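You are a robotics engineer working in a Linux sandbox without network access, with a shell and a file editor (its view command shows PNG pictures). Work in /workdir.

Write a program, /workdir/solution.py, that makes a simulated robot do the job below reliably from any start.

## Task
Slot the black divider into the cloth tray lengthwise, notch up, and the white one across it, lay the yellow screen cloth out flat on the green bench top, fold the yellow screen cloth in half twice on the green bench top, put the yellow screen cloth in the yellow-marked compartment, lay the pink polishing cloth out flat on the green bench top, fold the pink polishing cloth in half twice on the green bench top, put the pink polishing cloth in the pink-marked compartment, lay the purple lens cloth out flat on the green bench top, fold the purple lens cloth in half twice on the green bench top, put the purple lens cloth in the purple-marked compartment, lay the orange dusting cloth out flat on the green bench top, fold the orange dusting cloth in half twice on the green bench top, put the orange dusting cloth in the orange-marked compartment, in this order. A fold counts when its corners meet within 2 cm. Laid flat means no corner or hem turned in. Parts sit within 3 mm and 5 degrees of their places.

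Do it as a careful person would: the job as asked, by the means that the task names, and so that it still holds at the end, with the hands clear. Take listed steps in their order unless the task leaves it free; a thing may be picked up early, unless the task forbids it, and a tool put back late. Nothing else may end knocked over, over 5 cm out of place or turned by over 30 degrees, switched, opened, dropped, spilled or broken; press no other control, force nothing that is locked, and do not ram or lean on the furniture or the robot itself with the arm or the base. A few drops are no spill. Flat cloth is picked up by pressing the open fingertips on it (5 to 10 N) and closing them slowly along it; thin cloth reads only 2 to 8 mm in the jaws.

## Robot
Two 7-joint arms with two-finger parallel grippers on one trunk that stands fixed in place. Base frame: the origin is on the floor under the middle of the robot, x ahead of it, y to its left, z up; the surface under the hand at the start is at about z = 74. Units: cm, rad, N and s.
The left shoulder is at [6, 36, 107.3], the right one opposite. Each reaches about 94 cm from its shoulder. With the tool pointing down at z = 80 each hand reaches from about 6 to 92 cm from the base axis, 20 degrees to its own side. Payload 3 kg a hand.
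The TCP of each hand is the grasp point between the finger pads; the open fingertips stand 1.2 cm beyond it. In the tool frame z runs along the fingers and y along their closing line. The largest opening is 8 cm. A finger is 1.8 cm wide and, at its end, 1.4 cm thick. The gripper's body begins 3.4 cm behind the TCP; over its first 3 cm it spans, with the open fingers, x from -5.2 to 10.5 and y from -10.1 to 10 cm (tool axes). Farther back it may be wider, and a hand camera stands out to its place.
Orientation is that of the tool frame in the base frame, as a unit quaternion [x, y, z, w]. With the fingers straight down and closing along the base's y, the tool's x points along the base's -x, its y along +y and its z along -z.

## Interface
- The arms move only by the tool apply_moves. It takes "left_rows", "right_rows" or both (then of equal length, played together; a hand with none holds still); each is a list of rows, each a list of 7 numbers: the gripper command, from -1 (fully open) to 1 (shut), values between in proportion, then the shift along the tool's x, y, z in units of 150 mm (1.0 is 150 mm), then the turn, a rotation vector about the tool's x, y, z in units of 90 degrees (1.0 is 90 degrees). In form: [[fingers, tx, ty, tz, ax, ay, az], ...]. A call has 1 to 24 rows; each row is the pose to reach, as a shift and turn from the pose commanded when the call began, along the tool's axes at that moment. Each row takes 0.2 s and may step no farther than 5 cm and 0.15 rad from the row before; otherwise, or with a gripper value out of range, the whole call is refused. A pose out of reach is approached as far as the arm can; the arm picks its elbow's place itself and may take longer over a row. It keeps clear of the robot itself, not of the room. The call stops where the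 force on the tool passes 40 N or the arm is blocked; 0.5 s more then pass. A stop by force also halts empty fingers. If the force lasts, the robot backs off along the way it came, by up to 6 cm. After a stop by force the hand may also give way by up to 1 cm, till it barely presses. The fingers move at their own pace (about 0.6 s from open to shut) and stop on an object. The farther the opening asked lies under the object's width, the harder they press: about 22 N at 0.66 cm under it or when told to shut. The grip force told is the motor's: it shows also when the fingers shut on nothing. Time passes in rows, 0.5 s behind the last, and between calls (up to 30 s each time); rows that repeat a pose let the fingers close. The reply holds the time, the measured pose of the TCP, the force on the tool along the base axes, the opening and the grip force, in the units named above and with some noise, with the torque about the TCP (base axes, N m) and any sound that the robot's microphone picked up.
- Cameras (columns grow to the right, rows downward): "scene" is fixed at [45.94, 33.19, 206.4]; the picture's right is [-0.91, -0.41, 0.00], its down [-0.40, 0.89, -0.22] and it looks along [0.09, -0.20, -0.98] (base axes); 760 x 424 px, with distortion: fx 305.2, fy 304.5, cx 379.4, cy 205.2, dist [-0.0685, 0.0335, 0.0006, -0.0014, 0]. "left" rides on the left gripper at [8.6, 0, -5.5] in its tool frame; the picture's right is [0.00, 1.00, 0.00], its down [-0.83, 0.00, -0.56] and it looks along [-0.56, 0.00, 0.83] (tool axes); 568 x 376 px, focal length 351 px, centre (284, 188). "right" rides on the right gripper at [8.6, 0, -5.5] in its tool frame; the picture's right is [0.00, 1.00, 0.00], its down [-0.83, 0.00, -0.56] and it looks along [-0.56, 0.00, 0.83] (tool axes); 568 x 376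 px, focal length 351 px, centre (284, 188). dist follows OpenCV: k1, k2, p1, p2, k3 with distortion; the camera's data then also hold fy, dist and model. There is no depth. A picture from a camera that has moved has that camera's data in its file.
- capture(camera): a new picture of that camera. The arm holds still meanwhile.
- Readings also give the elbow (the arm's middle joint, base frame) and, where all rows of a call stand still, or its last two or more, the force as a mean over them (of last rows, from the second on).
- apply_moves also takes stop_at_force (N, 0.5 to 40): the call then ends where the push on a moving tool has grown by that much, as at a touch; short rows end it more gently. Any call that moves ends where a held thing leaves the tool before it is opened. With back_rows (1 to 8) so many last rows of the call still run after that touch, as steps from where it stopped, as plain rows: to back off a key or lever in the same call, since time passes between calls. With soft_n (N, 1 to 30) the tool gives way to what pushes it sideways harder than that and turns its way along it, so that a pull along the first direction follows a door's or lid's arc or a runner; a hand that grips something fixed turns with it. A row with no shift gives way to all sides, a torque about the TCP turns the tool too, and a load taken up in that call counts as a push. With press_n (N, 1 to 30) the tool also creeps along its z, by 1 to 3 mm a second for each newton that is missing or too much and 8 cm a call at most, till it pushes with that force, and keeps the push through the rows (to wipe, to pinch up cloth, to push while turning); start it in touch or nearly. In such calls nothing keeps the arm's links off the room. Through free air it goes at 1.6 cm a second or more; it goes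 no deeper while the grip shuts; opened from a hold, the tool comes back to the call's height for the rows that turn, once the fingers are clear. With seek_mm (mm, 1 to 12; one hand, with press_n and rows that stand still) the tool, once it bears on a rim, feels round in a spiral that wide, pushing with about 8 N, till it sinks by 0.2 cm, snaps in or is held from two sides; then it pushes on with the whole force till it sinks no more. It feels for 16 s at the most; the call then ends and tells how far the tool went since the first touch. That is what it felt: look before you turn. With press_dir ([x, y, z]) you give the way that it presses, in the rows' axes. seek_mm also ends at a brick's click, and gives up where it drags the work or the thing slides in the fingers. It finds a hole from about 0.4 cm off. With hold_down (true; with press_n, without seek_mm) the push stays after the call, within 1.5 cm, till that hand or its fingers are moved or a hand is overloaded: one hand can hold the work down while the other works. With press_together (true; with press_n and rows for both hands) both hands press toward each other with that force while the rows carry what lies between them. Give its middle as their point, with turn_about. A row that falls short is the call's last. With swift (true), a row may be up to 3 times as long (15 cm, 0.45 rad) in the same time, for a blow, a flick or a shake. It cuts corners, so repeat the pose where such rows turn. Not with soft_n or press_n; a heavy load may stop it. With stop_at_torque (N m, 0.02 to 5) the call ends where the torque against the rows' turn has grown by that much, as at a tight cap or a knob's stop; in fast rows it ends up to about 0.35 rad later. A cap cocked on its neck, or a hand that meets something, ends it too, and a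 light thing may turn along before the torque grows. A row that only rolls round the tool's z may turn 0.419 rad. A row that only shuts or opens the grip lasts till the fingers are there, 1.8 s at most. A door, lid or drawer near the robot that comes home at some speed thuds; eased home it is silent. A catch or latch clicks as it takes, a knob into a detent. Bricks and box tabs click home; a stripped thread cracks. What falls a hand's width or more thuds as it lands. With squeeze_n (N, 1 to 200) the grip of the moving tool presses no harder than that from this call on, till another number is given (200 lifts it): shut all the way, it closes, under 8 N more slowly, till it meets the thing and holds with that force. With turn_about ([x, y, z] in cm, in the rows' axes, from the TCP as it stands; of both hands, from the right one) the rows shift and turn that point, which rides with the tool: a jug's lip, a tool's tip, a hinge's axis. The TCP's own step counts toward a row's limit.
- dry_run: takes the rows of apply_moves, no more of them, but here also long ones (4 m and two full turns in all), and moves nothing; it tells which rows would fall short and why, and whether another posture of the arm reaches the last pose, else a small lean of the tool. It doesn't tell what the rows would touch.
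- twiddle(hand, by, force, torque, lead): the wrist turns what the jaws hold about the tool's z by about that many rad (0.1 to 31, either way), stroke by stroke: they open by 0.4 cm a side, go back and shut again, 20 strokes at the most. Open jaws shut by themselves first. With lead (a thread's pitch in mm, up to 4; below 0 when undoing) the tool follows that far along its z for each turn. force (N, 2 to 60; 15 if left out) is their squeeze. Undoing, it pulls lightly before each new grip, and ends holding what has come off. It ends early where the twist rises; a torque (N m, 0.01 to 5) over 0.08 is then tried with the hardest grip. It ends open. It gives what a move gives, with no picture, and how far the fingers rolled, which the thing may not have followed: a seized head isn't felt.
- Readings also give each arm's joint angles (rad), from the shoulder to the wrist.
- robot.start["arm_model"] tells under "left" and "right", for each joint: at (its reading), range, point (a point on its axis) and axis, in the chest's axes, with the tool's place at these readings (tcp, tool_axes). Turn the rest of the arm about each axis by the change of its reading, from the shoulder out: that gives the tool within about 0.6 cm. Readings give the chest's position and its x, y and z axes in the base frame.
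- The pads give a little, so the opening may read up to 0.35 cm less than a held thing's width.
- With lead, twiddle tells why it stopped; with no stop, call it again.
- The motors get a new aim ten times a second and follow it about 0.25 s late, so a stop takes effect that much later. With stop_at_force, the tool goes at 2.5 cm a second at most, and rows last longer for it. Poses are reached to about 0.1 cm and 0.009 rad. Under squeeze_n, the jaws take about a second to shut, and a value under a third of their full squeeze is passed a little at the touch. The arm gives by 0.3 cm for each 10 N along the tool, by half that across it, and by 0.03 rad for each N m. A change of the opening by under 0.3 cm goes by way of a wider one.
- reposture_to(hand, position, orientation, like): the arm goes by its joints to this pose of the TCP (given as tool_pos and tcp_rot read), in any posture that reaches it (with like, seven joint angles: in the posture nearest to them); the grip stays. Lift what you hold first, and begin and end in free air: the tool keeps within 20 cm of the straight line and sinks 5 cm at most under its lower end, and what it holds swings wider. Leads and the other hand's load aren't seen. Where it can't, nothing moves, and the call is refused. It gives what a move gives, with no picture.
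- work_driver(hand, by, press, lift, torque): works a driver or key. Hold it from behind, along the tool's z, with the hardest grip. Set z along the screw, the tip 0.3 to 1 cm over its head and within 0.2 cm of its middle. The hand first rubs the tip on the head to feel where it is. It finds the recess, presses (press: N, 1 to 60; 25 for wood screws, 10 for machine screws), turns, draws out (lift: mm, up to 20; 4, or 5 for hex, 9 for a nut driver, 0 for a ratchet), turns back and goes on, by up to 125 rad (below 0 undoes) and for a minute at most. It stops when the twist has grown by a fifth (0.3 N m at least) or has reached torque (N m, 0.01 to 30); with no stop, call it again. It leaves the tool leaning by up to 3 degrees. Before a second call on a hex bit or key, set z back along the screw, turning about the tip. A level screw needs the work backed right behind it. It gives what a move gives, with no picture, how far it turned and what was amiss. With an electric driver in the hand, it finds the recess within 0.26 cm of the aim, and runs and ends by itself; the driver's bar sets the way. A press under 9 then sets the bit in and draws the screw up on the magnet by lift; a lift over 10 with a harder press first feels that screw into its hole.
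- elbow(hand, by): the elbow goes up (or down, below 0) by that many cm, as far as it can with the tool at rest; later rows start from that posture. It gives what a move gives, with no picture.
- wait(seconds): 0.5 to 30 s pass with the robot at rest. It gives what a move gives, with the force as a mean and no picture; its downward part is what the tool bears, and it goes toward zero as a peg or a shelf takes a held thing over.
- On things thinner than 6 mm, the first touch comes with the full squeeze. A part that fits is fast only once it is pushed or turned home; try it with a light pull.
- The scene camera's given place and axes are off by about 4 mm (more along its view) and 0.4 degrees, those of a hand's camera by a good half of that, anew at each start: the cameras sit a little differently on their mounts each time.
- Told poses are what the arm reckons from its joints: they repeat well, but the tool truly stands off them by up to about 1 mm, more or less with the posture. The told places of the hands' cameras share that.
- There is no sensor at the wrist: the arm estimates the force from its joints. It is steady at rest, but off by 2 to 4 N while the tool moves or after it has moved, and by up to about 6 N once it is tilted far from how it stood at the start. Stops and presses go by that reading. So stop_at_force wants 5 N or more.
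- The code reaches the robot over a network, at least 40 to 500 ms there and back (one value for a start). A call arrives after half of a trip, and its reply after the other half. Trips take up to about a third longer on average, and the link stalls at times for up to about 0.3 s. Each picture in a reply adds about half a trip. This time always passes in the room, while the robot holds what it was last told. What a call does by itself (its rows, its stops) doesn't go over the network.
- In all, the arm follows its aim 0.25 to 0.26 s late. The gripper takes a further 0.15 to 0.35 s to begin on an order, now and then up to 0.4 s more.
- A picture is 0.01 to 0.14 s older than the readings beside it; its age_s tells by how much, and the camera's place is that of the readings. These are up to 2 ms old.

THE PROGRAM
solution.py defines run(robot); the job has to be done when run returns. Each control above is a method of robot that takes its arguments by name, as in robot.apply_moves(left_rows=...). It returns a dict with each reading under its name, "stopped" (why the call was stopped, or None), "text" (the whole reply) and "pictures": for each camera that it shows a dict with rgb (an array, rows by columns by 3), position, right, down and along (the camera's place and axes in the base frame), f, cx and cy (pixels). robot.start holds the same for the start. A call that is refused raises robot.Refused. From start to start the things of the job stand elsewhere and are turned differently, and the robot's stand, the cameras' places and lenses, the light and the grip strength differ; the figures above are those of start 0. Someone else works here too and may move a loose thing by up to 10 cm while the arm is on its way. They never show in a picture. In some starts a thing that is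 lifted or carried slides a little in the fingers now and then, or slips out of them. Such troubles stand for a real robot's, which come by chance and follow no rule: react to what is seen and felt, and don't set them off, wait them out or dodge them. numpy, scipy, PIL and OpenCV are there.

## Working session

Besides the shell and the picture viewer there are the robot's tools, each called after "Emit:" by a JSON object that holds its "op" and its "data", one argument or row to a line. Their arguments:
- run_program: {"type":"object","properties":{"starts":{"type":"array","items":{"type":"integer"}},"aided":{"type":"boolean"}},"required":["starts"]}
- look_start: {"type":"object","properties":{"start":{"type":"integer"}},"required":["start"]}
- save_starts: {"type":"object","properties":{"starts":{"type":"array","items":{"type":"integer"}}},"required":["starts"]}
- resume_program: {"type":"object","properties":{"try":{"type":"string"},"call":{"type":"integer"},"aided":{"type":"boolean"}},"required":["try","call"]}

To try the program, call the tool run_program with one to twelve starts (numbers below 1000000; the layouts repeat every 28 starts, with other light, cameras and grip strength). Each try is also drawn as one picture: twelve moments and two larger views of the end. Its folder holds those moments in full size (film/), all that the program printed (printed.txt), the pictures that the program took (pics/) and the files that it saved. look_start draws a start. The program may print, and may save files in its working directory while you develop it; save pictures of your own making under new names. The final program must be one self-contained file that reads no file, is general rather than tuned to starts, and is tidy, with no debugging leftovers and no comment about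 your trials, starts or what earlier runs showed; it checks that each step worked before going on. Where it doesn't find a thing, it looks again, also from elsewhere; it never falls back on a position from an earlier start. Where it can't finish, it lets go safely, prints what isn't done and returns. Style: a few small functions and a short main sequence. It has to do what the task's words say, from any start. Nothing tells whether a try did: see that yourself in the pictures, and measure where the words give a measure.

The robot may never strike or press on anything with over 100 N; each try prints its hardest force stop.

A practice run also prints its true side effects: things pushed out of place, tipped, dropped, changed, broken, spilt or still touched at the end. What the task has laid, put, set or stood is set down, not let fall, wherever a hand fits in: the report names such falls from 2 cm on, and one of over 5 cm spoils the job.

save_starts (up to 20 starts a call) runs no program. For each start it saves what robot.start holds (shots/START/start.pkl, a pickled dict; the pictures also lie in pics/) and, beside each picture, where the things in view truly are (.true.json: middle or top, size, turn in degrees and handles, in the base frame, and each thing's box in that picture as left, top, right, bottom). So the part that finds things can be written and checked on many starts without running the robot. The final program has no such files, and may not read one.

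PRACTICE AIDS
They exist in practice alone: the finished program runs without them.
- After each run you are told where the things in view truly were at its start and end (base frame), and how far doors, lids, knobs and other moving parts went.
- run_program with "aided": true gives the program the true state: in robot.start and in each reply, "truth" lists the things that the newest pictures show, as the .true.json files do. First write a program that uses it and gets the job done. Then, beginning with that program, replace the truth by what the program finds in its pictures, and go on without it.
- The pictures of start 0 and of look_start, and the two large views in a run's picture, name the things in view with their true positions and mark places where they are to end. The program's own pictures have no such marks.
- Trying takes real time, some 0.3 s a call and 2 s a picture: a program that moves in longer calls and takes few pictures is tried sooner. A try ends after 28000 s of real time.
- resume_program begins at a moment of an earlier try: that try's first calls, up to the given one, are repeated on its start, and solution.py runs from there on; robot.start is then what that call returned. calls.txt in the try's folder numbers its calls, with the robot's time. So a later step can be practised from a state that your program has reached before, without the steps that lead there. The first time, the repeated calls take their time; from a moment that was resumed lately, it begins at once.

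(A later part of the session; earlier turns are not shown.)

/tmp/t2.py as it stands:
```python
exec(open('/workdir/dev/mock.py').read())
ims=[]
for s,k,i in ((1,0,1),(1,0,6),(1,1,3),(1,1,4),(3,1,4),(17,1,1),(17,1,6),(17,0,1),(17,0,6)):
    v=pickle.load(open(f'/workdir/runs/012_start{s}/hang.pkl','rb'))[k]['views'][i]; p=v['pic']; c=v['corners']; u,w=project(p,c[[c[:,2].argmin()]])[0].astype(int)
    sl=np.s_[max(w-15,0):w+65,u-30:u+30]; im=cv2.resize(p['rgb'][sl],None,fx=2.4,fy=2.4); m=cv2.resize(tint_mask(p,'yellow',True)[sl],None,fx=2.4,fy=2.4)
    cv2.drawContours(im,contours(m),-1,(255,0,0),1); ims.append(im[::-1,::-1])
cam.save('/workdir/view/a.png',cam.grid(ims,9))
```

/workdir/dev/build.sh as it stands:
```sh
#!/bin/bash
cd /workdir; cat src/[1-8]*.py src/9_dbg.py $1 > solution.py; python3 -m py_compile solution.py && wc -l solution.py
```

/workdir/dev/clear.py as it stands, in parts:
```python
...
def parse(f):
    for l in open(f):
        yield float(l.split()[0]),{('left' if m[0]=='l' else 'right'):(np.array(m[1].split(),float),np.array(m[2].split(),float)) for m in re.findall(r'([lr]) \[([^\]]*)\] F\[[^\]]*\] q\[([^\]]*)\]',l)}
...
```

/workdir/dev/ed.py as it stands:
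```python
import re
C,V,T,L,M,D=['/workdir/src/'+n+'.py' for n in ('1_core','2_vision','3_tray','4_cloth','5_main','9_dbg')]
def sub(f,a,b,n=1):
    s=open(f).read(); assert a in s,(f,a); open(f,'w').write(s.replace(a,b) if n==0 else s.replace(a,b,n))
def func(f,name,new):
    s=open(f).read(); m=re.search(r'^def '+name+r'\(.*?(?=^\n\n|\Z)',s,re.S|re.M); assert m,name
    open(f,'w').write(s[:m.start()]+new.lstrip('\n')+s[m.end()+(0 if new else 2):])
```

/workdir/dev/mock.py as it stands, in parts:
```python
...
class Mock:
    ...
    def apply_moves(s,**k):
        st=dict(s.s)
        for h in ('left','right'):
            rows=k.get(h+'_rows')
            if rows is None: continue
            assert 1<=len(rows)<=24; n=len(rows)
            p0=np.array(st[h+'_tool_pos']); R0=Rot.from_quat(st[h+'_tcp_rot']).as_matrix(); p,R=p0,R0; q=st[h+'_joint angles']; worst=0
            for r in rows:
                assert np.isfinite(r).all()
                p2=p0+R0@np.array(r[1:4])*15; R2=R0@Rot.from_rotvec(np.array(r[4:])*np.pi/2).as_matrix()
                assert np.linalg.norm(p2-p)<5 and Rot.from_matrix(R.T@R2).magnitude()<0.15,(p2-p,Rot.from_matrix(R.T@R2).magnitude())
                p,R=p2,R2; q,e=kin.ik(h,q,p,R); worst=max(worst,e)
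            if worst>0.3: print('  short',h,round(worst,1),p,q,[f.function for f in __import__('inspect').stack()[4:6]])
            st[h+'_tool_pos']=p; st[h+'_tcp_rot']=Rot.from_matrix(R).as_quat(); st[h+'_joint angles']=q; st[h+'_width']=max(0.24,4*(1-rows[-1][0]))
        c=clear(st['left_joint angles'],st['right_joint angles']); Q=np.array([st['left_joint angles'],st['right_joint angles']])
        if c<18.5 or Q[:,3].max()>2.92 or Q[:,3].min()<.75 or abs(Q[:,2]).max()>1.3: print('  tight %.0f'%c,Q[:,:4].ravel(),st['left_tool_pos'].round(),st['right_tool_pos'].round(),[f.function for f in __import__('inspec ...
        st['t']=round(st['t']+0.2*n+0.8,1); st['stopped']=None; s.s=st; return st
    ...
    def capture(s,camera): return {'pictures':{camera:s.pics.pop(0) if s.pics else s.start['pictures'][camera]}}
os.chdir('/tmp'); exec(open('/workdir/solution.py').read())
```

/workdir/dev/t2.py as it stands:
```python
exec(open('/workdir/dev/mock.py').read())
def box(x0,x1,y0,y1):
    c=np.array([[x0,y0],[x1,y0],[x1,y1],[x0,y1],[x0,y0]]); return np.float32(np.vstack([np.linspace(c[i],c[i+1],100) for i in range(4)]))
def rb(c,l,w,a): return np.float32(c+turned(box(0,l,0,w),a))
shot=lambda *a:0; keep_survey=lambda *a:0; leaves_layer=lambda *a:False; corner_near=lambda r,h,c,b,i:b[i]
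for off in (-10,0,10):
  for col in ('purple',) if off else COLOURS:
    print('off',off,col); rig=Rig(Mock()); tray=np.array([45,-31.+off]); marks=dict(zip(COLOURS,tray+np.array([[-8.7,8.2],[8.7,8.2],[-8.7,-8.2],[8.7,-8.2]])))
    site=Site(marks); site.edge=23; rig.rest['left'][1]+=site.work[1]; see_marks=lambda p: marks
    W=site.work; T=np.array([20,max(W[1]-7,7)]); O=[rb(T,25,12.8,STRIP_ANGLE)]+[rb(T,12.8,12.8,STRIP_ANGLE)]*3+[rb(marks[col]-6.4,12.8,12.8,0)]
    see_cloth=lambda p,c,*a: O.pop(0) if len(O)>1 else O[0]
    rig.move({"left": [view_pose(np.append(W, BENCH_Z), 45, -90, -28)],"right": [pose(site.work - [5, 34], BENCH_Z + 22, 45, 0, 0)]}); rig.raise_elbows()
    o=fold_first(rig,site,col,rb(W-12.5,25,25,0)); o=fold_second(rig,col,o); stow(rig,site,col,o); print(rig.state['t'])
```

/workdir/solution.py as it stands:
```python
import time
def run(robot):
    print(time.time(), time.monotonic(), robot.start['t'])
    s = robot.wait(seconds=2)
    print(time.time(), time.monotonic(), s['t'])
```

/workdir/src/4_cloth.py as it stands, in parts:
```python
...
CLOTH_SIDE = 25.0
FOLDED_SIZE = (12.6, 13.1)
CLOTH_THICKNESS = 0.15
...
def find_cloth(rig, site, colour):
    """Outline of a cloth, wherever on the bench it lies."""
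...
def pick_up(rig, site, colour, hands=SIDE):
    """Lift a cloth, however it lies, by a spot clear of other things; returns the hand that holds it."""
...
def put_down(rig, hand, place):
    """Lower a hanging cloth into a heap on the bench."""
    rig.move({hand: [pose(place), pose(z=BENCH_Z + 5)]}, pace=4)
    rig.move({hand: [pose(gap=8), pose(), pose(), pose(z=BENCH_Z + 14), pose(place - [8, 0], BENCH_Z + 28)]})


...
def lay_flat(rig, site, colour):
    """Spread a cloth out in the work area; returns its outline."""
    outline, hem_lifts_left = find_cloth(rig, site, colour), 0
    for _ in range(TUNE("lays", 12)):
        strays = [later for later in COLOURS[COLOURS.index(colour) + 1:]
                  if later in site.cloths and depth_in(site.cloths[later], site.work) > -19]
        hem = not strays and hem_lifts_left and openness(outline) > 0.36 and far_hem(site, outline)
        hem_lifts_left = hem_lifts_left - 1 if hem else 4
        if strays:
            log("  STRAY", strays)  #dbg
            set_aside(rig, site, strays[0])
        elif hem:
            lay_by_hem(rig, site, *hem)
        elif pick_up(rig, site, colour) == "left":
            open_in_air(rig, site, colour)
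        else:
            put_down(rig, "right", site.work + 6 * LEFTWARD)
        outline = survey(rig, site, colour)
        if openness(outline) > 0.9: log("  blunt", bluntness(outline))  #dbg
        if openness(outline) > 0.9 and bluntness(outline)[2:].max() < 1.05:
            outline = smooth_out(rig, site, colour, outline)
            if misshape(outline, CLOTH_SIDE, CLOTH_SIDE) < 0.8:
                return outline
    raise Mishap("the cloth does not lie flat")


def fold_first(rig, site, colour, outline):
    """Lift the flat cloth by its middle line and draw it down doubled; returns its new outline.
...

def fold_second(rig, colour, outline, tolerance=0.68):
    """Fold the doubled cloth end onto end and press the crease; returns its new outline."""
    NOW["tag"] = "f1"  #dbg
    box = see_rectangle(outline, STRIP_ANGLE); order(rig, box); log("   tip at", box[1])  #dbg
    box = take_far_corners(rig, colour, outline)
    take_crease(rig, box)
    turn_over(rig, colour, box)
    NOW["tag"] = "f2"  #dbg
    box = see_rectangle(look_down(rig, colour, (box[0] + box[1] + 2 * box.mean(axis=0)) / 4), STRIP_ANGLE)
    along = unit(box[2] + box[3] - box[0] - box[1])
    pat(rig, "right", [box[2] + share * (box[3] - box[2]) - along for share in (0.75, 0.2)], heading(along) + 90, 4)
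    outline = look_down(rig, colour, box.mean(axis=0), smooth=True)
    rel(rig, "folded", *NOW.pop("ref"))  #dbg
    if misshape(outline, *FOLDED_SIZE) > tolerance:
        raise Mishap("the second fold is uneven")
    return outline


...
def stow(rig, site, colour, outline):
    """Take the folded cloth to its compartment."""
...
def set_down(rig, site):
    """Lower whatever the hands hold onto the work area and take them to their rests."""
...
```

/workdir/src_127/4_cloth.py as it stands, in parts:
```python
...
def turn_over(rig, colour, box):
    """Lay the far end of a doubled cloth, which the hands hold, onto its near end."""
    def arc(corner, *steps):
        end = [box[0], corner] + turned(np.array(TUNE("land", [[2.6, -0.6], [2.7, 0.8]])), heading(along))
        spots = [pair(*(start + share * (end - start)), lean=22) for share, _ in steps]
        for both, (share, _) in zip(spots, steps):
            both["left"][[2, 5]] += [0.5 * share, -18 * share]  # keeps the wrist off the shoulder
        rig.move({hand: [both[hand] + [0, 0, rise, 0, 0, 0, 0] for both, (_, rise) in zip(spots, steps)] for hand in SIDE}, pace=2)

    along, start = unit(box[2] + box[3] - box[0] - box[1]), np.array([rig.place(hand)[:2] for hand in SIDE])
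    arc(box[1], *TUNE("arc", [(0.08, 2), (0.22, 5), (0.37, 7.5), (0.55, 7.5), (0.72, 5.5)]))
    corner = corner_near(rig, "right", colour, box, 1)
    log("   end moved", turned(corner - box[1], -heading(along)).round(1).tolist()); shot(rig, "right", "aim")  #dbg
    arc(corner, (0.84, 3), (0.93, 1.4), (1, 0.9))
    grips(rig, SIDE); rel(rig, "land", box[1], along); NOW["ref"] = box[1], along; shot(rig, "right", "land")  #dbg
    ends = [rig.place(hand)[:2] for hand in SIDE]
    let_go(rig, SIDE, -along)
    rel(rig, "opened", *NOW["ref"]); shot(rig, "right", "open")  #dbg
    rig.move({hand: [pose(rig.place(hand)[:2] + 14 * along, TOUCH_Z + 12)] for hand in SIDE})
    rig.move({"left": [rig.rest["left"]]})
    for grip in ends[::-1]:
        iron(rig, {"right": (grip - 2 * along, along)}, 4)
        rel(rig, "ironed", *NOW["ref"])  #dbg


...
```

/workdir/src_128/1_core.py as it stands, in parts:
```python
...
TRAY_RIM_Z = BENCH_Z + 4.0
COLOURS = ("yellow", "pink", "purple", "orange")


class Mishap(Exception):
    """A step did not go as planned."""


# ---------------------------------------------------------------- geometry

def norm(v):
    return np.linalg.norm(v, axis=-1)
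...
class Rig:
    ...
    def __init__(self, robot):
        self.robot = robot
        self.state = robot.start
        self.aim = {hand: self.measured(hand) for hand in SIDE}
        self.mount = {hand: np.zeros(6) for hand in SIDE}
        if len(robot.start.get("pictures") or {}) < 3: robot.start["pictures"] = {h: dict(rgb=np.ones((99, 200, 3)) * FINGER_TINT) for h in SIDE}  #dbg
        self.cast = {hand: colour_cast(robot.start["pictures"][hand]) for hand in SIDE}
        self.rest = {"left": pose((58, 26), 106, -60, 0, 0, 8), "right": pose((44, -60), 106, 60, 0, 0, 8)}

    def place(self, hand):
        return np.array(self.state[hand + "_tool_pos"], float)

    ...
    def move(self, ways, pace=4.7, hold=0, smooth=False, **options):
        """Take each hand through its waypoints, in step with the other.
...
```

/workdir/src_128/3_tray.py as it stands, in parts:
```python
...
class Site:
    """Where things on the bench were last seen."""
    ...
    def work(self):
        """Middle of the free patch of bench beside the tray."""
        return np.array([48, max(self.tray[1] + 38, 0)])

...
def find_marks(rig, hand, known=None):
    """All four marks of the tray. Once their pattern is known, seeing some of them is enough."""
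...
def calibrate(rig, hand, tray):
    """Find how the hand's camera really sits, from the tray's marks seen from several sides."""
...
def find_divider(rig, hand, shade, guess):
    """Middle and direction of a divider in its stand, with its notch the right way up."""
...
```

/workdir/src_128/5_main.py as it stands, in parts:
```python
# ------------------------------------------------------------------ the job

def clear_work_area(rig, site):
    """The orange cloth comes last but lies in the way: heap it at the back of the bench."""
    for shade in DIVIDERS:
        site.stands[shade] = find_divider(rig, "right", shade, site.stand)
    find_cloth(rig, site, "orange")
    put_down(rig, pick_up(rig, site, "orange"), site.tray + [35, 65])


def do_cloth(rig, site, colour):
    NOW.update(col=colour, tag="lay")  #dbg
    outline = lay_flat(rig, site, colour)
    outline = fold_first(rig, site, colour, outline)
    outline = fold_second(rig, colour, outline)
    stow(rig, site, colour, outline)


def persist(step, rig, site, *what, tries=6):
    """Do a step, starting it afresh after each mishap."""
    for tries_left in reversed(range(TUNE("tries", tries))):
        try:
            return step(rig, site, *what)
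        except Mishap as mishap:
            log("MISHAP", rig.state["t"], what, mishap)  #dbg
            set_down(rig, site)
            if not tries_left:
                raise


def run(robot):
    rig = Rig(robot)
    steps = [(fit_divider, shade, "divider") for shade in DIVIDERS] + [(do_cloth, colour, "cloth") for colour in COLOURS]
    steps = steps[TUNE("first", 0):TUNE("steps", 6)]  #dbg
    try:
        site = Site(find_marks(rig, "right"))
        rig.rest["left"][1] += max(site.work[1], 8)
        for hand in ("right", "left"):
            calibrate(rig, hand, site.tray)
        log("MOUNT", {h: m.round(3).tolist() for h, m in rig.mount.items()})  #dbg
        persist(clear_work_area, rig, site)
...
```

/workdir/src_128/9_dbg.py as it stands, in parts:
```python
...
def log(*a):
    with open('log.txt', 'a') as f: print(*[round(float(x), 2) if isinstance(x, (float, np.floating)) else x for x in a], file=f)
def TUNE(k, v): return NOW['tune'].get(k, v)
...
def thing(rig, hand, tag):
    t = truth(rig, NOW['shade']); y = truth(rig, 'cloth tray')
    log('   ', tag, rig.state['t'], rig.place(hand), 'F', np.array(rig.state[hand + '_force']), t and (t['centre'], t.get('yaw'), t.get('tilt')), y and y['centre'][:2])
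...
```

```bash
cd /workdir; cp -r src src_131; cat > /tmp/e.py <<'EOF'
exec(open('/workdir/dev/ed.py').read())
sub(L,"FOLDED_SIZE = (12.6, 13.1)","FOLDED_SIZE = (12.4, 12.9)")
sub(C,"import re\n","import re\nimport time\n")
sub(C,'''COLOURS = ("yellow", "pink", "purple", "orange")
''','''COLOURS = ("yellow", "pink", "purple", "orange")
PATIENCE = 13500  # seconds after which no step is begun again
''')
sub(C,'''    """A step did not go as planned."""
''','''    """A step did not go as planned."""


# Besides a Mishap, what the geometry raises when a picture shows too little of a thing.
TROUBLES = (Mishap, ArithmeticError, LookupError, ValueError, cv2.error)
''')
sub(C,'''        self.state = robot.start
''','''        self.state = robot.start
        self.deadline = time.monotonic() + PATIENCE
''')
sub(C,'''    def place(self, hand):
''','''    def time_left(self):
        return self.deadline - time.monotonic()

    def place(self, hand):
''')
sub(L,'''    for _ in range(TUNE("lays", 12)):
''','''    for _ in range(TUNE("lays", 12)):
        if rig.time_left() < 0:
            raise Mishap("the time is up")
''')
sub(L,"def fold_second(rig, colour, outline, tolerance=0.68):","def fold_second(rig, colour, outline, tolerance):")
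open(M,'w').write('''# ------------------------------------------------------------------ the job

def clear_work_area(rig, site, colour):
    """Note where the dividers stand and move a cloth that lies in the way."""
    for shade in DIVIDERS:
        site.stands[shade] = find_divider(rig, "right", shade, site.stand)
    find_cloth(rig, site, colour)
    put_down(rig, pick_up(rig, site, colour), site.tray + [35, 65])


def fold_tolerance(rig, colour):
    """How uneven a folded cloth may look: the more time there is to fold it afresh, the less."""
    seconds_each = rig.time_left() / len(COLOURS[COLOURS.index(colour):])
    return np.interp(seconds_each, [500, 1100, 1800, 2800], [0.9, 0.68, 0.56, 0.46])


def do_cloth(rig, site, colour):
    NOW.update(col=colour, tag="lay")  #dbg
    outline = lay_flat(rig, site, colour)
    outline = fold_first(rig, site, colour, outline)
    outline = fold_second(rig, colour, outline, fold_tolerance(rig, colour))
    stow(rig, site, colour, outline)


def persist(step, rig, site, name, tries):
    """Do a step, starting it afresh after each mishap."""
    for tries_left in reversed(range(tries)):
        try:
            return step(rig, site, name)
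        except TROUBLES as trouble:
            set_down(rig, site)
            if not tries_left or rig.time_left() < 0:
                raise
            print(f"Starting again with the {name} one, because {trouble}.")


def run(robot):
    rig = Rig(robot)
    steps = [(fit_divider, shade, "divider", 6) for shade in DIVIDERS] + [(do_cloth, colour, "cloth", 20) for colour in COLOURS]
    try:
        site = Site(find_marks(rig, "right"))
        rig.rest["left"][1] += max(site.work[1], 8)
        for hand in ("right", "left"):
            calibrate(rig, hand, site.tray)
        persist(clear_work_area, rig, site, "orange", 6)
        while steps:
            step, name, _, tries = steps[0]
            persist(step, rig, site, name, tries)
            steps.pop(0)
        rig.move({hand: [rig.rest[hand]] for hand in SIDE})
    except TROUBLES as trouble:
        print(f"Stopped because {trouble}. Not done:", ", ".join(f"the {name} {kind}" for _, name, kind, _ in steps) or "nothing")
''')
EOF
python3 /tmp/e.py
cat > dev/final.py <<'EOF'
import re, glob, ast, builtins, symtable
s=''.join(open(f).read().rstrip('\n')+'\n\n\n' for f in sorted(glob.glob('/workdir/src/[1-8]*.py')))
s=''.join(l for l in s.splitlines(True) if not l.rstrip().endswith('#dbg'))
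while (m:=re.search(r'TUNE\("\w+", ',s)):
    i=m.end(); d=1
    while d: d+={'(':1,')':-1}.get(s[i],0); i+=1
    s=s[:m.start()]+s[m.end():i-1]+s[i:]
s=s.replace('*[(0.08, 2), (0.22, 5), (0.37, 7.5), (0.55, 7.5), (0.72, 5.5)])','(0.08, 2), (0.22, 5), (0.37, 7.5), (0.55, 7.5), (0.72, 5.5))')
s=s.replace('*[(0.84, 3), (0.93, 1.4), (1, 0.9)])','(0.84, 3), (0.93, 1.4), (1, 0.9))')
s=s.rstrip('\n')+'\n'
open('/workdir/solution.py','w').write(s)
top=symtable.symtable(s,'s','exec'); g={x.get_name() for x in top.get_symbols() if x.is_assigned() or x.is_imported() or x.is_namespace()}
used=set()
def walk(t):
    free=set()
    for c in t.get_children(): free|=walk(c)
    for x in t.get_symbols():
        n=x.get_name()
        if x.is_global() and x.is_referenced():
            used.add(n)
            if n not in g and not hasattr(builtins,n): print('UNDEFINED',t.get_name(),n)
        if t.get_type()=='function' and x.is_local() and not x.is_referenced() and n not in free and n not in('_','.0','self'): print('unused',t.get_name(),n)
    return free|{x.get_name() for x in t.get_symbols() if x.is_free()}
walk(top); print('unused globals',g-used); print(len(s.splitlines()),'lines, widest',max(map(len,s.splitlines())))
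EOF
python3 dev/final.py; python3 -m py_compile solution.py; grep -n "dbg\|TUNE\|truth\|NOW\|open(" solution.py; cat dev/mock.py | head -60
```

```text
unused see_cloth z
unused see_cloth solid
unused colours_along places
unused colours_along z
unused see_corners run
unused note_cloths picture
unused room_at tray
unused genexpr marks
unused find_marks angle
unused misfit marks
unused beside_slots picture
unused beside_slots tray
unused beside_slots angle
unused carry steps
unused carry waypoint
unused pinch press
unused pinch closing
unused pinch sunk
unused pinch ease
unused pinch gaps
unused way hand
unused take_corners drag
unused take_corners deeper
unused way hand
unused iron way
unused iron wide
unused beside mask
unused beside pixels
unused corner_hold around
unused swing_round onward
unused swing_round run
unused swing_round rise
unused let_go way
unused arc end
unused globals {'run'}
1384 lines, widest 137
"""Kinematic stand-in: checks row limits, reach and Python errors of the motion routines."""
import sys,pickle,os; sys.path.insert(0,'/workdir/dev')
import kin, cam
from clear import clear
import numpy as np
from scipy.spatial.transform import Rotation as Rot
class Mock:
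    class Refused(Exception): pass
    def __init__(s):
        s.start=pickle.load(open('/workdir/shots/0/start.pkl','rb')); s.s={k:v for k,v in s.start.items() if k!='pictures'}; s.s['text']=''; s.pics=[]
    def apply_moves(s,**k):
        st=dict(s.s)
        for h in ('left','right'):
            rows=k.get(h+'_rows')
            if rows is None: continue
            assert 1<=len(rows)<=24; n=len(rows)
            p0=np.array(st[h+'_tool_pos']); R0=Rot.from_quat(st[h+'_tcp_rot']).as_matrix(); p,R=p0,R0; q=st[h+'_joint angles']; worst=0
            for r in rows:
                assert np.isfinite(r).all()
                p2=p0+R0@np.array(r[1:4])*15; R2=R0@Rot.from_rotvec(np.array(r[4:])*np.pi/2).as_matrix()
                assert np.linalg.norm(p2-p)<5 and Rot.from_matrix(R.T@R2).magnitude()<0.15,(p2-p,Rot.from_matrix(R.T@R2).magnitude())
                p,R=p2,R2; q,e=kin.ik(h,q,p,R); worst=max(worst,e)
            if worst>0.3: print('  short',h,round(worst,1),p,q,[f.function for f in __import__('inspect').stack()[4:6]])
            st[h+'_tool_pos']=p; st[h+'_tcp_rot']=Rot.from_matrix(R).as_quat(); st[h+'_joint angles']=q; st[h+'_width']=max(0.24,4*(1-rows[-1][0]))
        c=clear(st['left_joint angles'],st['right_joint angles']); Q=np.array([st['left_joint angles'],st['right_joint angles']])
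        if c<18.5 or Q[:,3].max()>2.92 or Q[:,3].min()<.75 or abs(Q[:,2]).max()>1.3: print('  tight %.0f'%c,Q[:,:4].ravel(),st['left_tool_pos'].round(),st['right_tool_pos'].round(),[f.function for f in __import__('inspect').stack()[3:6]])
        st['t']=round(st['t']+0.2*n+0.8,1); st['stopped']=None; s.s=st; return st
    def reposture_to(s,hand,position,orientation,like):
        st=dict(s.s); q,e=kin.ik(hand,like,np.array(position),Rot.from_quat(orientation).as_matrix(),100); st[hand+'_joint angles']=q; st['t']+=3; s.s=st; return st
    def capture(s,camera): return {'pictures':{camera:s.pics.pop(0) if s.pics else s.start['pictures'][camera]}}
os.chdir('/tmp'); exec(open('/workdir/solution.py').read())
```

```bash
cd /workdir; python3 - <<'EOF'
import ast,builtins
t=ast.parse(open('solution.py').read())
def stores(n): return {x.id for x in ast.walk(n) if isinstance(x,ast.Name) and isinstance(x.ctx,ast.Store)}|{x.arg for x in ast.walk(n) if isinstance(x,ast.arg)}|{x.name for x in ast.walk(n) if isinstance(x,(ast.FunctionDef,ast.ExceptHandler)) and x.name}
g=set(dir(builtins))
for n in t.body:
    if isinstance(n,(ast.FunctionDef,ast.ClassDef)): g.add(n.name)
    elif isinstance(n,(ast.Import,ast.ImportFrom)): g|={a.asname or a.name for a in n.names}
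    else: g|=stores(n)
for f in [m for n in t.body for m in ([n] if isinstance(n,ast.FunctionDef) else n.body if isinstance(n,ast.ClassDef) else []) if isinstance(m,ast.FunctionDef)]:
    loads={x.id for x in ast.walk(f) if isinstance(x,ast.Name) and isinstance(x.ctx,ast.Load)}
    if loads-g-stores(f): print('UNDEF',f.name,loads-g-stores(f))
    u=stores(f)-loads-{f.name,'_','self'}
    if u: print('unused',f.name,u)
EOF
sed -e 's/fold_second(rig,col,o)/fold_second(rig,col,o,fold_tolerance(rig,col))/' -e 's/^shot=lambda/see_rumples=lambda *a:0; left_beyond=lambda *a:0; shot=lambda/' -e 's/for off in (-10,0,10)/for off in (10,)/' dev/t2.py > /tmp/t2.py; timeout 100 python3 /tmp/t2.py 2>&1 | tail -8; grep -n "start = 4\|closing = np\|arc(box\|arc(corner\|roll, drag\|end = \[box" solution.py; tail -60 solution.py
```

```text
  tight 53 [-2.12  0.13  2.01  2.16  1.16  0.52  0.03  2.38] [ 58.  43. 106.] [23. 10. 75.] ['iron', 'turn_over', 'fold_second']
  tight 46 [-2.12  0.13  2.01  2.16  1.22  0.19  0.09  2.44] [ 58.  43. 106.] [19. 11. 87.] ['iron', 'turn_over', 'fold_second']
  tight 46 [-2.12  0.13  2.01  2.16  1.15  0.67  0.04  1.98] [ 58.  43. 106.] [28. 20. 76.] ['iron', 'turn_over', 'fold_second']
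  tight 47 [-2.12  0.13  2.01  2.16  1.15  0.71  0.04  1.96] [ 58.  43. 106.] [28. 20. 75.] ['feel_down', 'iron', 'turn_over']
  tight 47 [-2.12  0.13  2.01  2.16  1.18  0.71  0.04  1.97] [ 58.  43. 106.] [27. 21. 75.] ['iron', 'turn_over', 'fold_second']
  tight 39 [-2.12  0.13  2.01  2.16  1.24  0.45  0.06  2.02] [ 58.  43. 106.] [22. 22. 87.] ['iron', 'turn_over', 'fold_second']
  tight 33 [-2.12  0.13  2.01  2.16  1.07  0.25 -0.09  1.89] [ 58.  43. 106.] [ 30.  14. 101.] ['look_down', 'fold_second', '<module>']
197.0
734:    roll, drag = 1.75 * layers, 1.1 * (layers - 1)  # the drag brings the hems of two layers level
1221:    def arc(corner, *steps):
1222:        end = [box[0], corner] + turned(np.array([[2.77, -0.65], [2.87, 0.63]]), heading(along))
1229:    arc(box[1], (0.08, 2), (0.22, 5), (0.37, 7.5), (0.55, 7.5), (0.72, 5.5))
1231:    arc(corner, (0.84, 3), (0.93, 1.4), (1, 0.9))
1277:    closing = np.array([(0.3, 0.55, 20, 5, 0.3), (0.6, 1.1, 20, 2.5, 1), (0.7, 1.2, 20, SOFT_GRIP, 1)])
1297:    start = 4
    """Lower whatever the hands hold onto the work area and take them to their rests."""
    for hand in sorted(SIDE, key=lambda hand: rig.holds(hand) * rig.place(hand)[2]):
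        with suppress(Mishap):
            if rig.holds(hand) and not rig.holds(OTHER[hand]) and rig.place(hand)[2] > BENCH_Z + 5:
                rig.move({hand: [pose(z=BENCH_Z + 35, pitch=0, roll=0)]})
                put_down(rig, hand, site.work + 6 * LEFTWARD)
            withdraw(rig, hand)


# ------------------------------------------------------------------ the job

def clear_work_area(rig, site, colour):
    """Note where the dividers stand and move a cloth that lies in the way."""
    for shade in DIVIDERS:
        site.stands[shade] = find_divider(rig, "right", shade, site.stand)
    find_cloth(rig, site, colour)
    put_down(rig, pick_up(rig, site, colour), site.tray + [35, 65])


def fold_tolerance(rig, colour):
    """How uneven a folded cloth may look: the more time there is to fold it afresh, the less."""
    seconds_each = rig.time_left() / len(COLOURS[COLOURS.index(colour):])
    return np.interp(seconds_each, [500, 1100, 1800, 2800], [0.9, 0.68, 0.56, 0.46])


def do_cloth(rig, site, colour):
    outline = lay_flat(rig, site, colour)
    outline = fold_first(rig, site, colour, outline)
    outline = fold_second(rig, colour, outline, fold_tolerance(rig, colour))
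    stow(rig, site, colour, outline)


def persist(step, rig, site, name, tries):
    """Do a step, starting it afresh after each mishap."""
    for tries_left in reversed(range(tries)):
        try:
            return step(rig, site, name)
        except TROUBLES as trouble:
            set_down(rig, site)
            if not tries_left or rig.time_left() < 0:
                raise
            print(f"Starting again with the {name} one, because {trouble}.")


def run(robot):
    rig = Rig(robot)
    steps = [(fit_divider, shade, "divider", 6) for shade in DIVIDERS] + [(do_cloth, colour, "cloth", 20) for colour in COLOURS]
    try:
        site = Site(find_marks(rig, "right"))
        rig.rest["left"][1] += max(site.work[1], 8)
        for hand in ("right", "left"):
            calibrate(rig, hand, site.tray)
        persist(clear_work_area, rig, site, "orange", 6)
        while steps:
            step, name, _, tries = steps[0]
            persist(step, rig, site, name, tries)
            steps.pop(0)
        rig.move({hand: [rig.rest[hand]] for hand in SIDE})
    except TROUBLES as trouble:
        print(f"Stopped because {trouble}. Not done:", ", ".join(f"the {name} {kind}" for _, name, kind, _ in steps) or "nothing")
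```

```bash
cd /workdir; cp solution.py dev/final_131.py; cat > dev/m132.py <<'EOF'

PATIENCE = 4500
shot = lambda *a: None
fold_tolerance = lambda rig, colour: 1.0
_persist = persist
def persist(step, rig, site, name, tries):
    def logged(*a):
        try: step(*a)
        except Mishap as m: log("MISHAP", rig.state["t"], name, m); raise
        except Exception: log("MISHAP BUG", traceback.format_exc()); raise
        log("DONE", name, rig.state["t"], "left", rig.time_left())
    return _persist(logged, rig, site, name, tries)
EOF
bash dev/build.sh dev/m132.py
```

```text
1544 solution.py
```

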